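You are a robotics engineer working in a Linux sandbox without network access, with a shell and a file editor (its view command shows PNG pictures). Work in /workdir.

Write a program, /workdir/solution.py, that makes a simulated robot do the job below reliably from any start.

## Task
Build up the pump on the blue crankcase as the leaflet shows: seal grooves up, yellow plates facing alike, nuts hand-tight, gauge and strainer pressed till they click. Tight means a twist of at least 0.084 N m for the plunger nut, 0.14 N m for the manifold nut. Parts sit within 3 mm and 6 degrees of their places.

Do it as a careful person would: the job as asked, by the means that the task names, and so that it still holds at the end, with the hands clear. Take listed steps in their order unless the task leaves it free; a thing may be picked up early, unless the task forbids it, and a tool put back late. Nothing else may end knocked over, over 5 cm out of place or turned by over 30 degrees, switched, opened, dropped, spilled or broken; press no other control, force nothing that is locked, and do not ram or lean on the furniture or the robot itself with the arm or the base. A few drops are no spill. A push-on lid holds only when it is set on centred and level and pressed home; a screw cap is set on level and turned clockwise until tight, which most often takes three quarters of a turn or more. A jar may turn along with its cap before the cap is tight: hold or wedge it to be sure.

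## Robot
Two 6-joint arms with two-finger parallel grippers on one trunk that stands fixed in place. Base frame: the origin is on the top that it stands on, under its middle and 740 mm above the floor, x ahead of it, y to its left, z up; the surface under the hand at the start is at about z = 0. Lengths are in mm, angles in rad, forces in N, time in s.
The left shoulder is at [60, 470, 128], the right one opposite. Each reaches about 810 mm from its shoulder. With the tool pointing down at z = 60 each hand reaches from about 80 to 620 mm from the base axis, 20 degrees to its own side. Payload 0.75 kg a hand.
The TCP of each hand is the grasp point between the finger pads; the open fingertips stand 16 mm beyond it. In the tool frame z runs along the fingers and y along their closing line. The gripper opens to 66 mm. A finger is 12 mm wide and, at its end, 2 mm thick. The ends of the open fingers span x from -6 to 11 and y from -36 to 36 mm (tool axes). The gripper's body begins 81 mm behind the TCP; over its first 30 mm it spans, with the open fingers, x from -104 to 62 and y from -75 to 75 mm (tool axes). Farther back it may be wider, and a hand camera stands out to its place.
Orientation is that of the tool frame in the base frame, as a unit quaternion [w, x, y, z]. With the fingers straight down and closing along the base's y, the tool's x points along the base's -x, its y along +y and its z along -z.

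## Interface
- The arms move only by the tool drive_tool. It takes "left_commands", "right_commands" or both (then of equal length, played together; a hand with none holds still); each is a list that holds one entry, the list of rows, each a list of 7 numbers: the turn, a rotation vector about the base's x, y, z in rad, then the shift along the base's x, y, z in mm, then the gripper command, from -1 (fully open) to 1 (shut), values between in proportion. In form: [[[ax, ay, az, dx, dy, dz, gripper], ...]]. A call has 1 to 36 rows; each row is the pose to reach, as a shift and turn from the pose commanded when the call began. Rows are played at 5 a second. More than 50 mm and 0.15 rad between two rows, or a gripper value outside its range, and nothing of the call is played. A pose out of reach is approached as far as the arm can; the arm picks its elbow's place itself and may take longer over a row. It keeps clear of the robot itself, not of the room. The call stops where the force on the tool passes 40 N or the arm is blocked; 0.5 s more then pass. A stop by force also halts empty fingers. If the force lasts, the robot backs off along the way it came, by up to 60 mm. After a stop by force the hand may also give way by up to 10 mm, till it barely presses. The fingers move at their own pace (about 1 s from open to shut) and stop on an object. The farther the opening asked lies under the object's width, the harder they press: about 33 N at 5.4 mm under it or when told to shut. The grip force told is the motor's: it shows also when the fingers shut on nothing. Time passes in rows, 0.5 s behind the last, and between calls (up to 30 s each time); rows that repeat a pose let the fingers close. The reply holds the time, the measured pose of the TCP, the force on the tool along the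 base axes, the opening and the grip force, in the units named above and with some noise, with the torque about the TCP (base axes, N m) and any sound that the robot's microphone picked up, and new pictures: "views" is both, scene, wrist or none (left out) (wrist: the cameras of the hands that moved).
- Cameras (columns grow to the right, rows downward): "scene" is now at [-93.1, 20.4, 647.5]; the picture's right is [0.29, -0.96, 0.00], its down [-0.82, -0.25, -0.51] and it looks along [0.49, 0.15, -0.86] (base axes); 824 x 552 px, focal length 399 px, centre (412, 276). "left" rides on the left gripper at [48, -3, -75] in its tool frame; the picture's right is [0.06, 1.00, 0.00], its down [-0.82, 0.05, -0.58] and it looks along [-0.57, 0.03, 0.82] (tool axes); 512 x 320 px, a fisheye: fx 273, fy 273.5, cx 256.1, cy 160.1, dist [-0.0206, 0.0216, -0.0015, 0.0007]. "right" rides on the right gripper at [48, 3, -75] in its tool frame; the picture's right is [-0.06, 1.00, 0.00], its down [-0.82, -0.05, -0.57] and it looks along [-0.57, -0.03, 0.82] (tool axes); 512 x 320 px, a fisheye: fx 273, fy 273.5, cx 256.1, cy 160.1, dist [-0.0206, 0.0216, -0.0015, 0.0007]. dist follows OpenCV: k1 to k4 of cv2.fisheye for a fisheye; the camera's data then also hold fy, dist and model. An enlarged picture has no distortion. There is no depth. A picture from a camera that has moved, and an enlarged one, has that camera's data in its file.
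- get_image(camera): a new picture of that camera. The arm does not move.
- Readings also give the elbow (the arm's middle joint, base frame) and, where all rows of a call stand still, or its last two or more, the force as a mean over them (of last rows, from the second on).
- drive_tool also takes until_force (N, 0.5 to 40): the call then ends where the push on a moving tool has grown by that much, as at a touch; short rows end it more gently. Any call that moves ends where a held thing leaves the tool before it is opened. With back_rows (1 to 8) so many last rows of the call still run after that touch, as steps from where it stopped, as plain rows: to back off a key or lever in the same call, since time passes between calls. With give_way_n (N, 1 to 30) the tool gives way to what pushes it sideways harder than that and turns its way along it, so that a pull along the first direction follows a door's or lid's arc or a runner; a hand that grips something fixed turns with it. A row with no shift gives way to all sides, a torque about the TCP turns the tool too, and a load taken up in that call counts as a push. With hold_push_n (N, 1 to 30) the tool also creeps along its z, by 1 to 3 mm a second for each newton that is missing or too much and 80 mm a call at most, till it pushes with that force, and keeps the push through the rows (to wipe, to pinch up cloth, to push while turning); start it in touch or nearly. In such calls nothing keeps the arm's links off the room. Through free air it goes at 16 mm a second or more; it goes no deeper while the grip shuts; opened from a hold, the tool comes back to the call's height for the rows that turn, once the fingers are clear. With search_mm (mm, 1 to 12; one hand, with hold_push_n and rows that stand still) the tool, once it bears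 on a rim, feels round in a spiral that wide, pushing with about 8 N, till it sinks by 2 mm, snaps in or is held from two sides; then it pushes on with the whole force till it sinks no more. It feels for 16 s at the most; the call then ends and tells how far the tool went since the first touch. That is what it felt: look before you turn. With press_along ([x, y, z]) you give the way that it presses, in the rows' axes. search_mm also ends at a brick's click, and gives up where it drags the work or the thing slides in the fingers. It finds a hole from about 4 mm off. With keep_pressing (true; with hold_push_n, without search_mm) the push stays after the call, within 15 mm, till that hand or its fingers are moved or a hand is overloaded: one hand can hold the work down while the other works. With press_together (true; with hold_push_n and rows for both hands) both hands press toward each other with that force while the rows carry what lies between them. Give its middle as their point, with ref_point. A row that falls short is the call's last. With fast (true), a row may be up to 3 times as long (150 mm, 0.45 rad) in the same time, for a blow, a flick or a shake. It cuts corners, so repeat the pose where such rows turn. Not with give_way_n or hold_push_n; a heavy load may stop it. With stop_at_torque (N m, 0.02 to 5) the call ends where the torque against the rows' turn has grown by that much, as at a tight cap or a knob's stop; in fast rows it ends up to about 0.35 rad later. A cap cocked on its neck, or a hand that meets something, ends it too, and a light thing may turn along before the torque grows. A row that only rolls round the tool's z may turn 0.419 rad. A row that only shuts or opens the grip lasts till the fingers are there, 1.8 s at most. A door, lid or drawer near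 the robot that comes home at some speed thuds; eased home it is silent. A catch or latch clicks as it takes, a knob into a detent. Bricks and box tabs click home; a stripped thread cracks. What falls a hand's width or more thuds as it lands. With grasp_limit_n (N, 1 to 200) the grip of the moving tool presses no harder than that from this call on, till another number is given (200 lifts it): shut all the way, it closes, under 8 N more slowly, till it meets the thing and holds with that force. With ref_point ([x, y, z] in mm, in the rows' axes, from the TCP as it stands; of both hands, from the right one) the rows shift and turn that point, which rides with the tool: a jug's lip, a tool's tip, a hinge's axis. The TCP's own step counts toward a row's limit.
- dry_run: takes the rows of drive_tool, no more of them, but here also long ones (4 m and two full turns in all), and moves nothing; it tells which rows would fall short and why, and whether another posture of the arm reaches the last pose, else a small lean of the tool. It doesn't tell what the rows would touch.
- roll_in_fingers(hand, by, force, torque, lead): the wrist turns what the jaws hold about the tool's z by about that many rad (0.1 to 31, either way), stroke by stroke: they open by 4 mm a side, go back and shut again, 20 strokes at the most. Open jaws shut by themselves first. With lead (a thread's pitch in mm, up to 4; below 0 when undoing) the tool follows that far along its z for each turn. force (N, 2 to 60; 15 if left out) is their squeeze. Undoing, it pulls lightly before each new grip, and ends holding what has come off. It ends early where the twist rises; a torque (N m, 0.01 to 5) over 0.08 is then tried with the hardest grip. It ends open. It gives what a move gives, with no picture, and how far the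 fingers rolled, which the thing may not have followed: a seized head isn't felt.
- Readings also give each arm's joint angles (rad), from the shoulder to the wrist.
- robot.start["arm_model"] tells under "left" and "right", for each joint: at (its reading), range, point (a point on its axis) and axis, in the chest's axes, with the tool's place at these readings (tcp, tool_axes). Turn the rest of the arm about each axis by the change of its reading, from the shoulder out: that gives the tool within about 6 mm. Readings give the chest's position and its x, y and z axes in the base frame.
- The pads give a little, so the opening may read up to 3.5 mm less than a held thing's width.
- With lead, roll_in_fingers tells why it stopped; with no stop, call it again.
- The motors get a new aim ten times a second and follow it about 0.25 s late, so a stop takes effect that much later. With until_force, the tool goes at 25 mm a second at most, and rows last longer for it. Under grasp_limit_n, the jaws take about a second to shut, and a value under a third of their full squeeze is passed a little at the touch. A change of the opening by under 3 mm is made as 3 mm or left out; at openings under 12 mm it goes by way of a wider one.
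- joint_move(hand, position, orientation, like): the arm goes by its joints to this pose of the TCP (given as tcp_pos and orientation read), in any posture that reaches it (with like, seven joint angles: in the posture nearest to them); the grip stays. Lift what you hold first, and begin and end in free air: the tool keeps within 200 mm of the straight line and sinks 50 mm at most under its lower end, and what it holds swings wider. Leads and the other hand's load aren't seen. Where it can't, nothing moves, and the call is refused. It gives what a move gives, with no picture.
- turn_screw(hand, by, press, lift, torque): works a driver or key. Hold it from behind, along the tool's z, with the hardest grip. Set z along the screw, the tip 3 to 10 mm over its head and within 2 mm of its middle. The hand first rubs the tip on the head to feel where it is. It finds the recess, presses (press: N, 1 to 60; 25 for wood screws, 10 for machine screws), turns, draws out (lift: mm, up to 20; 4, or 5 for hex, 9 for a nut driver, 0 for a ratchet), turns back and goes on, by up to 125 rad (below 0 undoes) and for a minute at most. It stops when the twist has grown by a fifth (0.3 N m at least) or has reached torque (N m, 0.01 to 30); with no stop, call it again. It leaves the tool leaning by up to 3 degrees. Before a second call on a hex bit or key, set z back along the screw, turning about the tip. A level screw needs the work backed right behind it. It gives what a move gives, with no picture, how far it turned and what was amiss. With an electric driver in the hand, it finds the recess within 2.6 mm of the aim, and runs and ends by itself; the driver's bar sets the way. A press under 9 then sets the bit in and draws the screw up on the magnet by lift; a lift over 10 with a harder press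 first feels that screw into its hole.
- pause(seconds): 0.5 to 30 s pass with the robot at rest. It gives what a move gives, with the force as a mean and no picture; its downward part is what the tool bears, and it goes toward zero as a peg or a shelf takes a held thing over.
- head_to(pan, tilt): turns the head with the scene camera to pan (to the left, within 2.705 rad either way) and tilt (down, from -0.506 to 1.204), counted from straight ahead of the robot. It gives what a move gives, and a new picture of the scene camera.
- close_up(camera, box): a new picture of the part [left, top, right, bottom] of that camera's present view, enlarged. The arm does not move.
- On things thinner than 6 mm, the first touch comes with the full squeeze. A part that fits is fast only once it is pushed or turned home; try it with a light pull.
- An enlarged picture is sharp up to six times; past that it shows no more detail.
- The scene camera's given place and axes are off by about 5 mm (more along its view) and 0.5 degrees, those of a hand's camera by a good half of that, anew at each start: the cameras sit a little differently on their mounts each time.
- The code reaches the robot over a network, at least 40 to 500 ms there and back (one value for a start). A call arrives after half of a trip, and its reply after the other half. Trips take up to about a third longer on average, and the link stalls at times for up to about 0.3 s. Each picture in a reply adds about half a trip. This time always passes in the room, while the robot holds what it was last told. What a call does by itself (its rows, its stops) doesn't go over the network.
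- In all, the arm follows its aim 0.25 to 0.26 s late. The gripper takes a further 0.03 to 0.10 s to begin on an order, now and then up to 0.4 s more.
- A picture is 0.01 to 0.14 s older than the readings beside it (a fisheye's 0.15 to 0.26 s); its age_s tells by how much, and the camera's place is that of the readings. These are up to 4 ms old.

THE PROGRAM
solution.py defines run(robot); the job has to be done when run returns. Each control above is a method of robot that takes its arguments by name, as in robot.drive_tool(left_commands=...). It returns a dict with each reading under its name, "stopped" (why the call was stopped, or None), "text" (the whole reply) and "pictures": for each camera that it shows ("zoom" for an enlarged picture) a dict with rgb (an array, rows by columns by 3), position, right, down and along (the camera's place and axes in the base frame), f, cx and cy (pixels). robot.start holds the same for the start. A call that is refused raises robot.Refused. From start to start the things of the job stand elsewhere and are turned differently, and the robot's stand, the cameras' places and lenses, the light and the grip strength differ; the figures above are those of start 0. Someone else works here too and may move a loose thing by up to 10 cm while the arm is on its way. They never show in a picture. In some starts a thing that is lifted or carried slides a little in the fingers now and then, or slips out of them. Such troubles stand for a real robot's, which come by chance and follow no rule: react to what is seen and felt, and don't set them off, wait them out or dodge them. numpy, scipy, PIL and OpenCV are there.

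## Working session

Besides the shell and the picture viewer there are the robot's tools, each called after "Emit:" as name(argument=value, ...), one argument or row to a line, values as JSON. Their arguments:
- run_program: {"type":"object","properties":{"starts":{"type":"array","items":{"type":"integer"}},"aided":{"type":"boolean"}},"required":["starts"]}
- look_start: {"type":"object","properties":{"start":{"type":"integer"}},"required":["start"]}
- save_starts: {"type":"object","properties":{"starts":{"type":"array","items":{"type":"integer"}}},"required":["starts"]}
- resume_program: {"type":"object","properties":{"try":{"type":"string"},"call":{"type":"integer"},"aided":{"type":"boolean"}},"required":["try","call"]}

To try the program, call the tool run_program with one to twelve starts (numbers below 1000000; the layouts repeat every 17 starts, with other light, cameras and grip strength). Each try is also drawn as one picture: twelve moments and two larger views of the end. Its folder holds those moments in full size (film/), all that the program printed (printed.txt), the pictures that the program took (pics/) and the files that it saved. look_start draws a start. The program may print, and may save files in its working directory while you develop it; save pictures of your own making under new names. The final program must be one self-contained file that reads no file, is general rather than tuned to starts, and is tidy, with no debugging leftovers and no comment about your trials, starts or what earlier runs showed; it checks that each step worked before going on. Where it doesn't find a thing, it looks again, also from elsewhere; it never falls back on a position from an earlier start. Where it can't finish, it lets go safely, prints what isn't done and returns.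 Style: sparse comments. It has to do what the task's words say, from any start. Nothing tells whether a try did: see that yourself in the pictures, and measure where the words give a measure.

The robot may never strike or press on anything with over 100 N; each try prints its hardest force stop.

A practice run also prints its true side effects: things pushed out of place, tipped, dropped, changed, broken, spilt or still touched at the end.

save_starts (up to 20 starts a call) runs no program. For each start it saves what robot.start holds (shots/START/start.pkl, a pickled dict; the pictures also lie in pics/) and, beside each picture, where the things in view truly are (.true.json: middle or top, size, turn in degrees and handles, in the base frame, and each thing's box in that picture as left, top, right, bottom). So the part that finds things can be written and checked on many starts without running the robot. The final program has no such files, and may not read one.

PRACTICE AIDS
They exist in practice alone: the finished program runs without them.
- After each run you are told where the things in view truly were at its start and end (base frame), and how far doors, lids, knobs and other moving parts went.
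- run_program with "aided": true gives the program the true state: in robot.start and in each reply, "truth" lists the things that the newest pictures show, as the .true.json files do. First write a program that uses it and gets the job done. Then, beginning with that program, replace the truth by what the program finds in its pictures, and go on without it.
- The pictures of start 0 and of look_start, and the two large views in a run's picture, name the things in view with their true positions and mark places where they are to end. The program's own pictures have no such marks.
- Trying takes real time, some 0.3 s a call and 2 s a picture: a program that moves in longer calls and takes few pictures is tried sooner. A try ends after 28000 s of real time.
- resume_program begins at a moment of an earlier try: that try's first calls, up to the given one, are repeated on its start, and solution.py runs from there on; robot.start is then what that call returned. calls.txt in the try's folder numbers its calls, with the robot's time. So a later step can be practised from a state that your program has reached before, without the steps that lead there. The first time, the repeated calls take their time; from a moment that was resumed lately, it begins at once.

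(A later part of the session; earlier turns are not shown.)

```bash
cd /workdir; cat dev/p7_run.py dev/p8_main.py
```

```text
# ---------------------------------------------------------------- fitting

PECKS = [(0, 0, 0)] * 2 + [(r * np.cos(a), r * np.sin(a), 0) for r in (1.0, 1.9) for a in r + np.arange(5) * 2.513]
PITCH, FACET = 1.25, np.pi / 3
TIGHT = {PLUNGER_NUT: 0.084, CAP_NUT: 0.14}   # N m
TWIST_DOUBT = 0.11
NUT_GRIP = frame(3 * UP, facing(0)) @ frame(-vec(PAD_MIDDLE, 0, TIP))


class Fitter(Handler):
    """Fits a held part to the pump."""

    def take_aim(self, plan):
        """Brings the part over its seat, and sets its target by the pump as this hand's camera sees it."""
        arm, kind, over = plan.arm, plan.kind, (plan.seat.way + 10) * UP
        aside, relief = 0 * UP, self.relief()
        if kind is MANIFOLD:
            aside = max((self.bench.pump[:3, 0] * x for x in (-80, 80, -50, 50)), key=lambda by: norm(by) / 20
                        + self.rate(arm, shifted(plan.goal, over + by), relief, kind.width, 0))
        self.bring(plan, over + aside)
        view = arm.look(carry(arm.tool(), (15, 0, 60)) - 0.8 * aside, 120)
        for corners in solids(kind.shape, view.tool @ plan.held):
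            view.cover(corners)
        pump = self.sight_pump(arm, view, learn=kind is not MANIFOLD)
        if pump is not None:
            plan.target = pump @ inv(self.bench.pump) @ plan.target
        if kind is MANIFOLD:
            arm.move(shifted(plan.goal, over), pace=12, rest=1)

    def place(self, plan):
        """Puts the held part on its rod or into its hole, as far as it goes with ease, and opens the fingers."""
        arm, kind, seat = plan.arm, plan.kind, plan.seat
        if kind.flats == 6:
            lowest, highest = self.roll_range(arm, plan.target, kind)
            first_turn = min(highest - lowest, np.pi)
            plan.target = plan.target @ frame(R=rot_z((lowest + highest + first_turn) / 2))
        self.take_aim(plan)
        leeway = vec(0.7, 1.5, 0.01, 0.007) if kind is MANIFOLD else EXACT
        for peck in PECKS:
            goal, foot = shifted(plan.goal, peck), plan.held[:3, 3]
            arm.settle(shifted(goal, (seat.way + 2) * UP), foot, leeway)
            left = arm.lower(shifted(goal, (seat.way - seat.bite) * UP), foot, leeway)
            say("  peck", peck, left, arm.width, self.link.reply["time"])  #DBG
            self.check_grip(plan)
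            if left < 1.5 and (self.start_thread(plan, first_turn) if kind.flats == 6 else self.slide_home(plan, goal)):
                break
            arm.move(shifted(goal, (seat.way + 4) * UP), pace=4, rest=1, free=False)
            self.in_hand(plan)
        else:
            raise Trouble(f"the {kind.name} does not go on")
        self.release(plan)

    def slide_home(self, plan, goal):
        """Takes the part on down; presses plugs and the manifold. Returns False if a plug sticks in the mouth of its port."""
        arm, kind, foot, clicks = plan.arm, plan.kind, plan.held[:3, 3], self.link.clicks
        plan.rest = arm.tool() @ plan.held
        if plan.high > 10 and kind not in PLUGS:
            arm.move(shifted(goal, 5 * UP), pace=4, free=False)
        arm.lower(shifted(goal, -2 * UP), foot, ROUGH)
        say("  home", -arm.miss(goal, foot)[2], arm.width, self.link.reply["time"])  #DBG
        for force in (14, 19) if kind in PLUGS else (10,) * (kind is MANIFOLD):
            if self.link.clicks == clicks and self.holds(plan):
                arm.press(force, foot)
                say("  pressed", -arm.miss(goal, foot)[2], arm.width)  #DBG
        plan.clicked, plan.rest = self.link.clicks > clicks, arm.tool() @ plan.held
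        if kind in PLUGS and not plan.clicked and plan.high > 4:
            plan.rest = None
        return plan.rest is not None

    def inspect(self, plan, most=8.0):
        """Whether the hand's camera finds the part on its rod or in its hole, up to most above its seat."""
        arm, kind, seat = plan.arm, plan.kind, plan.seat
        pose, shape = frame(plan.target[:3, 3], self.bench.pump[:3, :3]), kind.shape
        if not kind.flats:
            shape = Shape().join(shape).join(self.pump_shape(), (0, -seat.y, -seat.z), edges=False)
        view = arm.look(carry(pose, UP * (kind.height + most) / 2), 12 + 0.6 * kind.size + most / 2)
        arm.mask_fingers(view)
        starts = [T for high in np.arange(0, most, 2.5) for T in spun(shifted(pose, high * UP), SPINS[:4 if kind.flats == 6 else 1])]
        fit = view.best_fit(shape, starts, (0.4, 0.4, 3, 0.01, 0.01, 0.3 if kind.flats == 6 else 0.01))
        keep("seated", view, fit=fit.pose, share=fit.share, kind=kind.name, arm=arm.name, width=arm.width, seat=SEATS.index(seat), at=pose, filled=[SEATS.index(s) for s in self.filled])  #DBG
        say("  seated", carry(inv(pose), fit.pose[:3, 3]), fit.share, fit.count)  #DBG
        if fit.share > 0.5:
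            plan.rest = fit.pose
        return fit.share > 0.5

    def tamp(self, plan, force):
        """Presses the part down with the fingertips, and feels how high it then sits."""
        arm, seat = plan.arm, plan.seat
        top = carry(plan.target, UP * plan.kind.height)
        tip, R = vec(PAD_MIDDLE, 0, TIP), arm.tool()[:3, :3]
        goal = frame(top, turn_onto(R[:, 2], -UP) @ R) @ frame(-tip)
        if self.rate(arm, goal, self.relief(), seat.span, 20, top[2]) == -np.inf:
            goal = frame(top, R) @ frame(-tip)
            goal = shifted(goal, UP * (top[2] - lowest_tip(goal, seat.span)))
        hover = shifted(goal, (max(0, plan.high) + 5) * UP)
        arm.move(hover, pace=5, rest=1, free=False)
        arm.settle(hover, tip, vec(1.2, 2, 0.02, 0.05))
        arm.jaws(seat.span, 2, grasp_limit_n=30)
        arm.lower(shifted(goal, -3 * UP), tip, NEAT * (1, 2, 0.7, 1))
        say("  before tamp", -arm.miss(goal, tip)[2], arm.width)  #DBG
        arm.press(force, tip)
        plan.rest = shifted(plan.target, -arm.miss(goal, tip)[2] * UP)
        say("  after tamp", plan.high, arm.width)  #DBG

    def withdraw(self, plan):
        self.release(plan)
        self.rise(plan.arm, max(plan.seat.entry, top_of(plan.kind, plan.rest)) + 8)

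    def look_over(self, plan):
        """Takes the fingers off the part and looks for it, at its seat and then all along its way."""
        self.withdraw(plan)
        return self.inspect(plan) or self.inspect(plan, plan.seat.way + 6)

    def press_home(self, plan):
        """Presses seals home, plugs till they click, and other parts if they are not seen to be down."""
        kind, felt = plan.kind, np.inf
        for force in (0, 10, 16, 21):
            if force:
                clicks = self.link.clicks
                self.tamp(plan, force + 4 * (kind in PLUGS and force < 20))
                felt, plan.clicked = plan.high, plan.clicked or self.link.clicks > clicks
            seen = self.look_over(plan)
            down = seen and plan.high < (4 if kind is MANIFOLD else 2.2) or abs(felt) < 1.8 and not (seen and plan.high > 4)
            if kind in PLUGS and plan.clicked or kind not in PLUGS and down and (force or kind not in GROOVES):
                return
            if not seen and felt < -3:
                plan.rest = None
                raise Trouble(f"the {kind.name} is not at its seat")
            if force and felt > 8:
                break
            if not seen and not force:
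                plan.rest = shifted(plan.target, (max(0, plan.high) + 6) * UP)
        if kind not in PLUGS or not (seen and down):
            self.take_off(plan)
            raise Trouble(f"the {kind.name} does not go home")

    def take_off(self, plan):
        """Grips a part that is stuck on its way, so that it can be put back on the table."""
        arm, kind = plan.arm, plan.kind
        pose = shifted(plan.target, max(0, plan.high) * UP)
        goal, pad = pose @ plan.grip, carry(inv(plan.grip), UP * kind.hold)
        arm.move(shifted(goal, UP * max(3, -arm.miss(goal, pad)[2])), pace=8, rest=1, free=False)
        arm.lower(goal, pad, NEAT)
        arm.jaws(0, 3, grasp_limit_n=max(6, kind.squeeze))
        plan.held, plan.rest = inv(arm.tool()) @ pose, None

    # Nuts.

    def roll_range(self, arm, nut, kind):
        """The widest range of angles through which the open hand can roll round a nut."""
        relief, posts, fingers = self.relief(), self.pump_shape(), finger_points(kind.width + 9, 1.5)
        angles = arm.sign * arm.joints(nut @ NUT_GRIP)[5] + np.arange(-2.7, 2.71, 0.06)
        rooms = []
        for T in (pose @ NUT_GRIP for pose in spun(nut, angles)):
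            clear = arm.reaches(T) and relief.room(arm, T, kind.width + 9, floor=STUD_TOP + 4) > 3
            rooms.append(posts.clearance(carry(inv(self.bench.pump) @ shifted(T, -2.5 * UP), fingers)) if clear else -1)
        for least in (2.5, 1.5, 0):
            runs = [list(run) for free, run in itertools.groupby(range(len(angles)), lambda k: rooms[k] > least) if free]
            widest = max(runs, key=lambda run: len(run) - 0.05 * abs(np.mean(run) - len(angles) / 2), default=[])
            if len(widest) > 23:
                return angles[widest[0]], angles[widest[-1]]
        raise Trouble(f"there is no room to turn the {kind.name}")

    def roll_path(self, arm, nut, grip, first, last, step):
        angles = np.linspace(first, last, int(abs(last - first) / step) + 2)[1:]
        return [arm.joints(pose @ grip) for pose in spun(nut, angles)]

    def start_thread(self, plan, angle):
        """Gives the nut its first turn, and tries with a light pull whether the thread has taken."""
        arm, foot = plan.arm, plan.held[:3, 3]
        nut, lead = shifted(plan.target, (plan.seat.way - plan.seat.bite - 0.5) * UP), arm.strain(3, foot)
        arm.play(arm.spaced([q + lead for q in self.roll_path(arm, nut, inv(plan.held), 0, -angle, 0.12)]))
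        self.check_grip(plan)
        low, slack = arm.tool(), arm.q.copy()
        arm.play(arm.spaced([slack] + [slack + arm.strain(-force, foot) for force in (1, 2, 3, 4, 4)]))
        risen = arm.tool()[2, 3] - low[2, 3]
        say("  first turn", angle, "at", (low @ plan.held)[2, 3] - nut[2, 3], "pull", risen, arm.width, arm.reading("wrist_force"))  #DBG
        if risen > 4 or carry(low, foot)[2] < nut[2, 3] - 5:
            return False
        plan.rest = frame(carry(low, foot), rot_z(yaw_of(low @ plan.held)))
        return True

    def turn_nut(self, plan, nut, first, last, feel):
        """Grips the nut and turns it. With feel, it ends where the twist has grown or the nut forces the fingers apart.

        Returns the angle reached and why it ended early."""
        arm = plan.arm
        if not feel:
            aims = [arm.aim] + arm.spaced(self.roll_path(arm, nut, NUT_GRIP, first, last, 0.12))
            stopped = arm.play(aims, [1.0] * len(aims))
            plan.twists.append(arm.reading("wrist_torque")[2])
            return last, stopped
        arm.jaws(0)
        narrowest, angle = arm.width, first
        for ahead in np.linspace(first, last, int((first - last) / 0.3) + 2)[1:]:
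            stopped, angle = arm.play(arm.spaced(self.roll_path(arm, nut, NUT_GRIP, angle, ahead, 0.1))), ahead
            plan.twists.append(arm.reading("wrist_torque")[2])
            say("      feel", round(angle, 2), plan.twists[-1], arm.width, arm.reading("gripper_force"), stopped and stopped[-50:-37], np.median(plan.twists))  #DBG
            if plan.twists[-1] - np.median(plan.twists) > TIGHT[plan.kind] + TWIST_DOUBT:
                return angle, FIRM
            if stopped or arm.width > narrowest + 0.5:
                return angle, stopped or SLIPPED
            narrowest = min(narrowest, arm.width)
        return angle, None

    def screw_down(self, plan):
        """Turns the nut till the twist is well over what is asked, or till it forces the fingers apart thrice running."""
        arm, kind, home = plan.arm, plan.kind, plan.target
        lowest, highest = self.roll_range(arm, home, kind)
        span = FACET * np.clip((highest - lowest) // FACET, 1, 3)
        end = max(lowest, (lowest + highest - span) / 2)
        left, flats, foot = plan.high, yaw_of(inv(home) @ plan.rest), inv(NUT_GRIP)[:3, 3]
        slips, since = 0, np.inf
        say("  range", lowest, highest, "left", left)  #DBG
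        for stroke in range(70):
            first = flats + FACET * np.floor((min(highest, end + span + FACET / 2) + 1e-6 - flats) / FACET)
            nut, now = shifted(home, max(0, left) * UP), arm.sign * (arm.joints(home @ NUT_GRIP)[5] - arm.q[5])
            above = shifted(nut, UP * max(0, -arm.miss(nut @ NUT_GRIP, foot)[2] - 2))
            arm.follow(self.roll_path(arm, above, NUT_GRIP, now, first, 0.125), 1, True, kind.width + 9.5)
            arm.settle(nut @ frame(R=rot_z(first)) @ NUT_GRIP, foot, vec(1.6, 1.4, 0.03, 0.08))
            if stroke % 4 == 1 and left > 1 and self.inspect(plan, plan.seat.way):
                left = plan.high - 1
            feel = slips or left < 0.4 + PITCH * (first - end) / (2 * np.pi)
            last, stopped = self.turn_nut(plan, nut, first, max(lowest, min(end, first - 1.2)) if feel else end, feel)
            left, since = left - PITCH * (first - last) / (2 * np.pi), since + first - last
            say("  stroke", stroke, round(first, 2), round(last, 2), "left", round(left, 2), stopped and stopped[-13:], arm.width, arm.miss(nut @ frame(R=rot_z(last)) @ NUT_GRIP, foot)[:3], self.link.reply["time"])  #DBG
            flats = last + (0.25 if stopped else FACET / 2 * (arm.width > 0.945 * kind.width + 0.9))
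            if stopped == FIRM:
                return
            if stopped and SLIPPED not in stopped or arm.width < 0.75 * kind.width and not stopped:
                raise Trouble(f"the {kind.name} could not be turned")
            if stopped:
                slips, since = slips * (since < 1.8) + 1, 0
            slips *= since < 1.8
            if slips == 3:
                return
        raise Trouble(f"the {kind.name} does not come tight")

    def tighten(self, plan):
        for _ in range(3):
            self.screw_down(plan)
            self.withdraw(plan)
            if not self.inspect(plan, plan.seat.way):
                raise Trouble(f"the {plan.kind.name} is not on its thread")
            if plan.high < 1.8:
                return
        if plan.high > 3:
            raise Trouble(f"the {plan.kind.name} does not go home")


# ---------------------------------------------------------------- the job

MOST_STEPS, MOST_SETBACKS, MOST_SEARCHES = 80, 24, 8


class Assembly(Fitter):
    """Takes the leaflet's steps in their order, and mends what goes wrong on the way."""

    def __init__(self, robot):
        super().__init__(robot)
        self.surveyed = False
        self.under_way = None
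        self.lost_near, self.searches = None, 0

    def free_hand(self, plan):
        """After a setback: a part still held goes back to where it came from, and the hand rises clear."""
        arm, kind, seat = plan.arm, plan.kind, plan.seat
        plan.part.failed.append((arm, plan.lean))
        hand = carry(arm.tool(), TIP * UP)
        at_seat = seat is not None and (plan.rest is not None or norm((hand - plan.target[:3, 3])[:2]) < 12 and hand[2] > DECK - 10)
        holding, was_held = plan.rest is None and self.holds(plan), plan.held is not None
        if not holding:
            self.release(plan)
        self.rise(arm, max(hand[2] + 10, (seat.entry + 10 if at_seat else 10) + kind.height * holding + 10))
        if holding:
            plan.target, plan.seat = plan.source, None
            self.set_down(plan)
        elif at_seat:
            self.travel(arm, self.above(Part(kind, shifted(plan.target, seat.way * UP)), plan.target @ plan.grip, 8))
            if not self.inspect(plan, seat.way + 6) and kind.flats == 6:
                plan.rest = None
        if plan.rest is None:
            self.under_way = None
            if not holding:
                self.lost_near = hand * (1, 1, 0)
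                self.dropped |= {kind} if was_held or at_seat else set()

    def step(self):
        if not self.surveyed:
            self.survey()
            self.surveyed = True
        if self.under_way:
            self.free_hand(self.under_way)
        kind = self.empty[0].kind
        if self.under_way is None:
            if self.lacking(kind, 0) > 0 and (self.lost_near is not None or all(part.kind is not kind for part in self.parts)):
                self.searches += 1
                self.search(kind, self.bench.pump[:3, 3] if self.lost_near is None else self.lost_near)
            self.lost_near = None
            self.under_way = self.choose(kind)
            self.pick(self.under_way)
            (self.place if self.under_way.seat else self.set_down)(self.under_way)
        plan = self.under_way
        if plan.seat:
            (self.tighten if kind.flats == 6 else self.press_home)(plan)
            self.empty.remove(plan.seat)
            self.filled.append(plan.seat)
            say("DONE", kind.name, plan.seat.y, "high", plan.high, "t", self.link.reply["time"], clock())  #DBG
        self.under_way = None

    def build(self):
        """Returns why the pump could not be finished, or None."""
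        setbacks = 0
        for _ in range(MOST_STEPS):
            try:
                self.step()
            except Trouble as trouble:
                say("TROUBLE", trouble, self.link.reply["time"], clock())  #DBG
                setbacks += 1
                if setbacks > MOST_SETBACKS or self.searches > MOST_SEARCHES:
                    return str(trouble)
            if not self.empty:
                return None
        return "it took too many steps"

    def leave(self):
        """Puts down what is still held, and takes the hands clear."""
        steps = [lambda: self.under_way and self.free_hand(self.under_way)]
        for step in steps + [lambda arm=arm: self.park(arm) for arm in self.arms]:
            try:
                step()
            except Trouble as trouble:
                print(f"While leaving off: {trouble}.")


def run(robot):
    job = Assembly(robot)
    reason = job.build()
    job.leave()
    if reason:
        print(f"Not done ({reason}):", ", ".join(seat.kind.name for seat in job.empty))
```

```bash
cd /workdir; cat dev/p4_bench.py dev/p4b_spot.py; cat dev/drop.py; cat dev/mkdbg.sh; cat tmp/ed.py
```

```text
# ---------------------------------------------------------------- the bench

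def robot_shape():
    shape = Shape().post(56, 0, 66)
    for x in (0, -20, -40, -60, -80):
        shape.post(32, 0, 400, (x, 0))
    for y in (-470, 470):
        shape.post(112, 0, 24, (60, y)).post(72, 0, 170, (60, y)).block((-150, y - 55, 0), (0, y + 55, 80))
    return shape


class Relief:
    """The height of what stands on each cell of the table."""
    LOW, SIZE, CELL, LAYER, CEILING = vec(-160, -800), (470, 800), 2.0, 4.0, 244.0

    def __init__(self, heights):
        self.heights, self.distances = heights, {}

    @classmethod
    def cells(cls, points):
        return np.round((points[..., :2] - cls.LOW) / cls.CELL).astype(np.int32)

    def plus(self, things):
        """With these shapes, each at its pose, standing on it too."""
        heights = self.heights.copy()
        for corners in sorted((c for shape, pose in things for c in solids(shape, pose)), key=lambda c: c[:, 2].max()):
            cv2.fillConvexPoly(heights, cv2.convexHull(self.cells(corners)), float(corners[:, 2].max()))
        return Relief(np.maximum(heights, self.heights))

    def clearance(self, points):
        """The least level distance from these points to anything that stands higher than they are."""
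        if points[:, 2].min() < 0:
            return -100.0
        columns, rows = np.clip(self.cells(points), 0, np.array(self.SIZE) - 1).T
        layers = np.clip(points[:, 2] / self.LAYER, 0, self.CEILING / self.LAYER).astype(int)
        least = np.inf
        for layer in np.unique(layers):
            if layer not in self.distances:
                free = (self.heights <= layer * self.LAYER).astype(np.uint8)
                level = cv2.distanceTransform(free, cv2.DIST_L2, 5) - cv2.distanceTransform(1 - free, cv2.DIST_L2, 3)
                self.distances[layer] = np.clip(level * self.CELL - 1, -100, 100).astype(np.int8)
            chosen = layers == layer
            least = min(least, self.distances[layer][rows[chosen], columns[chosen]].min())
        return float(least)

    def room(self, arm, T, width, headroom=0.0, load=None, floor=0.0):
        """The clearance of the hand, the forearm and the load at this pose; the fingers may come down to floor."""
        fingers = finger_points(width) if load is None else np.vstack([finger_points(width), load])
        q = arm.joints(T)
        back = -rot_z(arm.sign * q[0]) @ rot_y(q[1] + q[2])[:, 2]
        forearm = carry(T, (0, 0, -HAND)) + np.arange(0, 150, 15)[:, None] * back - 35 * UP
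        fingers = np.maximum(carry(T, fingers) - headroom * UP, (-np.inf, -np.inf, floor + self.LAYER if floor else 0))
        return self.clearance(np.vstack([fingers, np.vstack([carry(T, HAND_POINTS) - 6 * UP, forearm]) - headroom * UP]))


def without_holes(mask, largest):
    _, labels, boxes, _ = cv2.connectedComponentsWithStats(1 - cv2.morphologyEx(np.uint8(mask), cv2.MORPH_CLOSE, np.ones((3, 3))))
    return (labels == 0) | (boxes[labels, 4] < largest)


def lean_back(heights, first):
    """From this column on, what hides a long stretch of the table is a leaflet, and leans back.

    Where the front of that stretch runs steeply away, it is only the table that the leaflet hides."""
    depth = np.zeros_like(heights)
    for column in range(first, heights.shape[1]):
        depth[:, column] = (depth[:, column - 1] + Relief.CELL) * (heights[:, column] > 0)
    stretch = depth.copy()
    for column in range(heights.shape[1] - 2, first - 1, -1):
        stretch[:, column] = np.maximum(depth[:, column], stretch[:, column + 1] * (depth[:, column] > 0))
    left, right = (np.roll(depth, rows, 0) - depth for rows in (4, -4))
    beside = left * right < -50
    return np.where(stretch > 120, np.clip(4 + 1.8 * (depth - 100 * beside), 0, heights), heights)


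def plate_first(view, pose):
    """The crankcase's pose, turned round if the side that should bear the yellow plate is plain blue."""
    plate = carry(pose, [(-42, y, z) for y in range(-18, 19, 3) for z in (34, 38, 42)])
    yellow = pick_up(view.tints(), view.project(plate))[:, 1]
    return pose @ frame(R=rot_z(np.pi)) if np.mean(yellow > 0.05) < 0.1 and np.mean(yellow < -0.3) > 0.2 else pose


class Bench:
    """What the head camera knows of the table, in a frame in which the crankcase stands level at z = 0."""

    def __init__(self, link):
        self.link = link
        self.correction = np.eye(4)
        self.wide = self.pump = None

    def overview(self):
        picture = self.link.ask("get_image", camera="scene")["pictures"]["scene"]
        self.wide = View(picture, self.correction @ picture_pose(picture))
        return self.wide

    def zoom(self, point, scale):
        """An enlarged head picture round the point, with about this many pixels to the mm."""
        size = vec(*self.wide.rgb.shape[1::-1])
        half = size / 2 * np.clip(self.wide.f / (scale * norm(point - self.wide.eye)), 1 / 6, 1)
        middle = np.clip(self.wide.project(point), half, size - half)
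        box = [int(v) for v in np.r_[middle - half, middle + half]]
        picture = self.link.ask("close_up", camera="scene", box=box)["pictures"]["zoom"]
        return View(picture, self.correction @ picture_pose(picture))

    def find_crankcase(self):
        for pan in (0.12, 0.6, -0.4):
            self.link.call("head_to", pan=pan, tilt=1.0)
            view, shape = self.overview(), crankcase_shape()
            blue = view.from_above(blueness(view.image), (100, -500), (110, 250), 40, 4) > 0.02
            blue = cv2.blur(blue.astype(np.float32), (12, 40))
            row, column = np.unravel_index(blue.argmax(), blue.shape)
            guess = vec(130 + 4 * column, -500 + 4 * row, 0)
            view, spread = self.zoom(guess + 60 * UP, 2.2), (8, 8, 5, 0.007, 0.007, 0.1)
            for yaws in (np.arange(-0.2, 0.21, 0.1), np.arange(-1.6, 1.6, 0.08)):
                fits = [view.fit(shape, view.search(shape, frame(guess, rot_z(yaw)), 60), spread, reaches=(12, 8, 5, 3, 2))
                        for yaw in yaws]
                best = max(fits, key=lambda fit: fit.count)
                if best.share > 0.55:
                    return self.level(view, plate_first(view, best.pose))
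        raise Trouble("the crankcase was not found")

    def level(self, view, pose):
        self.correction = frame(view.eye, turn_onto(pose[:3, 2], UP)) @ frame(-view.eye)
        self.correction = shifted(self.correction, -UP * (self.correction @ pose)[2, 3])
        self.pump = self.correction @ pose
        self.overview()

    def map_strangers(self, things):
        """A relief of all but these things and their shadows: each cell as high as the head camera's outlines allow."""
        view = self.overview()
        table = np.zeros_like(view.open)
        corners = carry(self.pump, [(x, y, 0) for x in (-220, 200) for y in (-280, 280)])
        cv2.fillConvexPoly(table, cv2.convexHull(view.project(corners).astype(np.int32)), 1)
        tints = view.tints(table)
        taken = np.uint8(without_holes(unlike_wood(tints) | without_holes(colour_mask(tints, "steel"), 1500), 60))
        for shape, pose in things:
            for corners in solids(shape, pose):
                view.cover(corners, margin=2)
        taken *= view.open > 0
        standing, heights = 1, 0
        for z in np.arange(0, Relief.CEILING - 4, 4.0):
            standing = standing & view.from_above(taken, Relief.LOW, Relief.SIZE, z, Relief.CELL)
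            heights = heights + np.float32(4) * standing
        known = cv2.dilate(Relief(0 * heights).plus(things).heights, cv2.getStructuringElement(cv2.MORPH_ELLIPSE, (11, 11)))
        return Relief(lean_back(heights, Relief.cells(self.pump[:3, 3])[0] + 50) * (known == 0))


# ---------------------------------------------------------------- finding parts

LEAST_TINGE = dict(black=0.25, white=0.2, brass=0.5, green=0.4, steel=0.33, blue=0.35, chrome=0.25)


def colour_mask(tints, colour):
    red, yellow, bright = np.moveaxis(tints, -1, 0)
    if colour == "green":
        return (red < -0.2) & (yellow > -0.33)
    if colour == "black":
        return (bright < -0.36) & (red > -0.22) & (red < 0.03) & (yellow < 0) & (yellow > -0.4)
    if colour == "white":
        return (yellow < -0.075) & (yellow > -0.33) & (bright > -0.12)
    if colour == "steel":
        return (yellow < -0.06) & (yellow > -0.36) & (red > -0.2)
    if colour == "chrome":
        return ((yellow < -0.045) & (yellow > -0.36) & (red > -0.2)) | (np.abs(bright + 0.05) > 0.3)
    if colour == "brass":
        return ((yellow > 0.06) & (red < 0.12) & (red > -0.15)) | (bright > 0.2)
    if colour == "blue":
        return (yellow < -0.38) & (red < -0.14)
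    return (red > 0.1) & (yellow < 0.06)


def spots(view, mask, z, radius, least):
    """The places at the height z where the mask fills a patch of this radius and leaves its surround free."""
    low, cell = vec(-120, -700), 2.0
    flat = view.from_above(mask * view.open, low, (420, 720), z, cell)
    sides = [2 * int(half / cell) + 1 for half in (0.88 * radius, radius + 3, radius + 9)]
    patch, inner, outer = (cv2.boxFilter(flat, -1, (side, side), normalize=False) for side in sides)
    merit = cv2.GaussianBlur(patch / sides[0] ** 2 - 1.5 * (outer - inner) / (sides[2] ** 2 - sides[1] ** 2), (0, 0), 1)
    rows, columns = np.nonzero((merit > least) & (merit == cv2.dilate(merit, np.ones((11, 11)))))
    return [np.r_[low + cell * vec(columns[k], rows[k]), z] for k in np.argsort(-merit[rows, columns])]


def colour_match(view, mask, clutter, part, least):
    """0 where the part's outline is in view, has its colour and is ringed by bare wood; else less."""
    scale = view.f / norm(part.middle - view.eye)
    hulls = [cv2.convexHull(np.clip(view.project(corners), -2000, 3000).astype(np.int32))
             for corners in solids(part.kind.shape, part.pose)]
    low, high = np.vstack(hulls).min((0, 1)) - int(6 * scale), np.vstack(hulls).max((0, 1)) + int(6 * scale)
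    outside = np.ones((high - low)[::-1], np.uint8)
    for hull in hulls:
        cv2.fillConvexPoly(outside, hull - low, 0)
    away = cv2.distanceTransform(outside, cv2.DIST_L2, 3) / scale
    seen, mask, clutter = (cv2.warpAffine(layer, np.c_[np.eye(2), -low], outside.shape[::-1]) > 0
                           for layer in (view.open, mask, clutter))
    body, band = (away == 0) & seen, (away > 2) & (away < 6) & seen
    if not body.any() or not band.any():
        return -1.0
    lack, unseen = least - mask[body].mean(), 0.9 - body.sum() / (away == 0).sum()
    return -2 * max(0, lack) - 0.6 * max(0, unseen) - 0.5 * mask[band].mean() - 0.35 * clutter[band].mean()


def table_spread(pose, height=0.8):
    """The doubt about a part on the table, in its own axes."""
    up = np.abs(pose[2, :3])
    return np.r_[3 + (height - 3) * up, 0.003 + 0.2 * up]


def manifold_guesses(view, tints):
    """For each red spot, the manifold's pose that lays its other port on the bluest place."""
    port, guesses = Shape().ring(9.5, MANIFOLD.height, (0, 21), 16).points, []
    for spot in spots(view, np.float32(colour_mask(tints, "red")), MANIFOLD.height, 12, 0.2):
        poses = [pose @ frame((0, 21, 0)) for pose in spun(frame(spot * (1, 1, 0)), np.arange(0, 2 * np.pi, 0.04))]
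        yellow = pick_up(tints, view.project([carry(pose, port) for pose in poses]))[..., 1].mean(1)
        if yellow.min() < -0.24:
            guesses.append([poses[yellow.argmin()]])
    return guesses


def fallen_guesses(view, mask, kind):
    """The poses, either way round, at which the mask best fills a bar of the manifold's size and leaves its surround free."""
    low, cell = vec(-120, -700), 4.0
    flat = view.from_above(mask * view.open, low, (210, 360), kind.height, cell)
    x, y = np.meshgrid(*[np.arange(-104, 105, cell)] * 2)
    bars = []
    for heading in SPINS[:12]:
        across, along = np.abs(x * np.cos(heading) + y * np.sin(heading)), np.abs(y * np.cos(heading) - x * np.sin(heading))
        inside = (across < kind.width / 2) & (along < 82)
        around = (across < kind.width / 2 + 25) & (along < 104) & ~inside
        merit = cv2.filter2D(flat, -1, inside / inside.sum() - around / around.sum())
        rows, columns = np.nonzero((merit > 0.25) & (merit == cv2.dilate(merit, np.ones((21, 21)))))
        bars += [(merit[row, column], frame((*low + cell * vec(column, row), 0), rot_z(heading))) for row, column in zip(rows, columns)]
    return [spun(pose, (0, np.pi, 0.1, np.pi + 0.1, -0.1, np.pi - 0.1)) for _, pose in sorted(bars, key=lambda bar: -bar[0])]


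def spot_parts(view, kind, tints, posture, wanted):
    """Parts of this kind that the picture may show at wanted places, each with its merit."""
    colour = "chrome" if kind is GAUGE and posture < 1 else kind.colour
    mask, clutter, found = np.float32(colour_mask(tints, colour)), np.float32(unlike_wood(tints)), []
    if kind is MANIFOLD:
        guesses = manifold_guesses(view, tints)
    elif kind.sort is MANIFOLD:
        guesses = fallen_guesses(view, mask, kind)
    elif posture:
        top = kind.height * (0.5 if posture < 0 else 0.7 if kind.flats else 0.95)
        least = 0.6 * LEAST_TINGE[colour] + 0.2 * (colour == "white")
        guesses = [kind.standing(spot, posture) for spot in spots(view, mask, top, kind.width / 2, least)]
    else:
        guesses = [kind.lying(spot, SPINS[::2]) for spot in spots(view, mask, 0.7 * kind.width, 0.45 * kind.size, 0.15)]

    def best(poses, radius):
        return max((view.fit(kind.shape, view.search(kind.shape, pose, radius, UP), table_spread(pose), reaches=(4, 3, 2))
                    for pose in poses), key=lambda fit: fit.count)

    def match(pose):
        return colour_match(view, mask, clutter, Part(kind, pose), LEAST_TINGE[colour])

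    for poses in [poses for poses in guesses if wanted(poses[0][:3, 3])][:12]:
        if max(match(pose) for pose in poses[:3]) > -0.75:
            fits = [best(poses, 18 if colour == "chrome" or kind.sort is not kind else 7)]
            if not posture:
                rough = Part(kind, fits[0].pose)
                fits = [best(kind.lying(rough.middle, rough.heading + flip + vec(-0.13, 0, 0.13)), 5) for flip in (0, np.pi)]
            for fit in fits:
                coarse = 0.5 * max(0, 1.2 - view.f / carry(inv(view.pose), fit.pose[:3, 3])[2])   # blurred edges match too easily
                found.append(Part(kind, fit.pose, fit.share + match(fit.pose) - coarse + 0.12 * (kind is GAUGE)))
    return found


# drop test harness
TRUTH=[None]
_keep=keep
def keep(tag,view,**kw): _keep(tag,view,truth=TRUTH[0],victim=VICTIM[0],**kw)
VICTIM=[None]; FUSE=[None]
_ask=Link.ask
def ask(self,control,**a):
    r=_ask(self,control,**a)
    if control in('close_up','get_image'): TRUTH[0]=r.get('truth')
    return r
Link.ask=ask
_play=Arm.play
def play(self,aims,grips=None,**o):
    if FUSE[0] is not None and self.grip>.99 and grips is None:
        if FUSE[0]<len(aims):
            n=FUSE[0]; FUSE[0]=None; a=(aims+aims[-1:]*3)[:n+3]; w=self.width
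            _play(self,a,[1.0]*n+[grip_for(min(66,w+12))]*3); _play(self,[a[-1]]*3,[1.0]*3)
            say('INJECTED drop at',self.tool()[:3,3]); return 'stopped: the held thing left the tool'
        FUSE[0]-=len(aims)
    return _play(self,aims,grips,**o)
Arm.play=play
Assembly.note=note
OTHERS=[]
_nc=Assembly.next_carry
def next_carry(self,parts,seats): return _nc(self,[p for p in parts if p not in OTHERS],seats[:1])
Assembly.next_carry=next_carry
class Enough(Exception): pass
_bring=Assembly.bring; ARMED=[None]
def bring(self,plan,by):
    if ARMED[0] is not None:
        r=self.route(plan.arm,shifted(plan.goal,by),plan.arm.width,carry(plan.held,plan.kind.hull))
        n=len([q for a,b in zip([plan.arm.tool()]+r,r) for q in plan.arm.path(a,b,32.)])
        FUSE[0]=int(ARMED[0]*n); ARMED[0]=None
    _bring(self,plan,by)
    if plan.seat and plan.kind.flats==6: raise Enough
Assembly.bring=bring
def drops(robot):
    job=Assembly(robot); job.survey(); job.surveyed=True
    start=int(re.search(r'start(\d+)',os.getcwd()).group(1)); rng=np.random.default_rng(start); rod=start%3
    order=[rod,3+rod,6+rod,9+rod,12+rod,15,18,19,16]
    if start in MODES: order=MODES[start]; job.empty=list(SEATS)
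    for k in order:
        seat=SEATS[k]; kind=seat.kind; VICTIM[0]=kind.name; mine=[p for p in job.parts if p.kind is kind]
        job.empty=[seat]+[s for s in SEATS if s.kind is kind and s is not seat][:len(mine)-1]; OTHERS[:]=[]
        if not mine: continue
        try: victim=job.choose(kind).part
        except Trouble as t: say('RESULT',kind.name,'cannot start',t); continue
        OTHERS[:]=[p for p in mine if p is not victim]; ARMED[0]=None if kind is MANIFOLD or start in MODES else rng.uniform(0,.9)
        job.searches=0; why=[]; t0=job.link.reply['time']; res='FAILED'
        for n in range(9):
            try:
                job.step()
                if seat in job.filled: res='placed'; break
            except Enough: res='brought'; break
            except Trouble as t:
                say('TROUBLE',t,job.link.reply['time'],clock()); why.append(str(t)[-28:])
                if job.searches>=2 and 'gripped' in str(t) or 'found' in str(t) or why[-2:]==[why[-1]]*2 and 'gripped' in str(t): break
        say('RESULT',kind.name,res,round(job.link.reply['time']-t0),why); ARMED[0]=FUSE[0]=None
        if job.under_way:
            try: job.free_hand(job.under_way)
            except Trouble as t: say('cleanup',t)
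            job.under_way=None
        job.lost_near=None
    job.leave()
def run(robot):
    r=Counting(robot)
    try: drops(r)
    except SystemExit: pass
    except Exception: say(traceback.format_exc()); print(traceback.format_exc()[-1500:])
    say('END calls',r.n,clock())
    print(' '.join(l.split('[')[0][7:].strip()+';' for l in open('say.txt') if l.startswith(('RESULT','WALL'))))
#!/bin/bash
# usage: dev/mkdbg.sh LIMIT 'MODES' [extra files]
cd /workdir; L=$1; M=$2; shift; shift
sed -e "s/@LIMIT@/$L/" -e "s/@MODES@/$M/" dev/dbg.py > tmp/dbg_now.py
python dev/build.py tmp/dbg_now.py "$@"
def sub(f,a,b,n=1):
    f={'1':'dev/p1_core.py','2':'dev/p2_parts.py','3':'dev/p3_arm.py','4':'dev/p4_bench.py','4b':'dev/p4b_spot.py','8':'dev/p8_main.py','5':'dev/p5_job.py','6':'dev/p6_handle.py','7':'dev/p7_run.py'}.get(f,f)
    s=open(f).read(); assert a in s,(f,a); open(f,'w').write(s.replace(a,b) if n==0 else s.replace(a,b,n))
def between(f,a,b,new):
    f={'1':'dev/p1_core.py','2':'dev/p2_parts.py','3':'dev/p3_arm.py','4':'dev/p4_bench.py','4b':'dev/p4b_spot.py','8':'dev/p8_main.py','5':'dev/p5_job.py','6':'dev/p6_handle.py','7':'dev/p7_run.py'}.get(f,f)
    s=open(f).read(); i=s.index(a); j=s.index(b,i) if b else len(s); open(f,'w').write(s[:i]+new+s[j:])
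```

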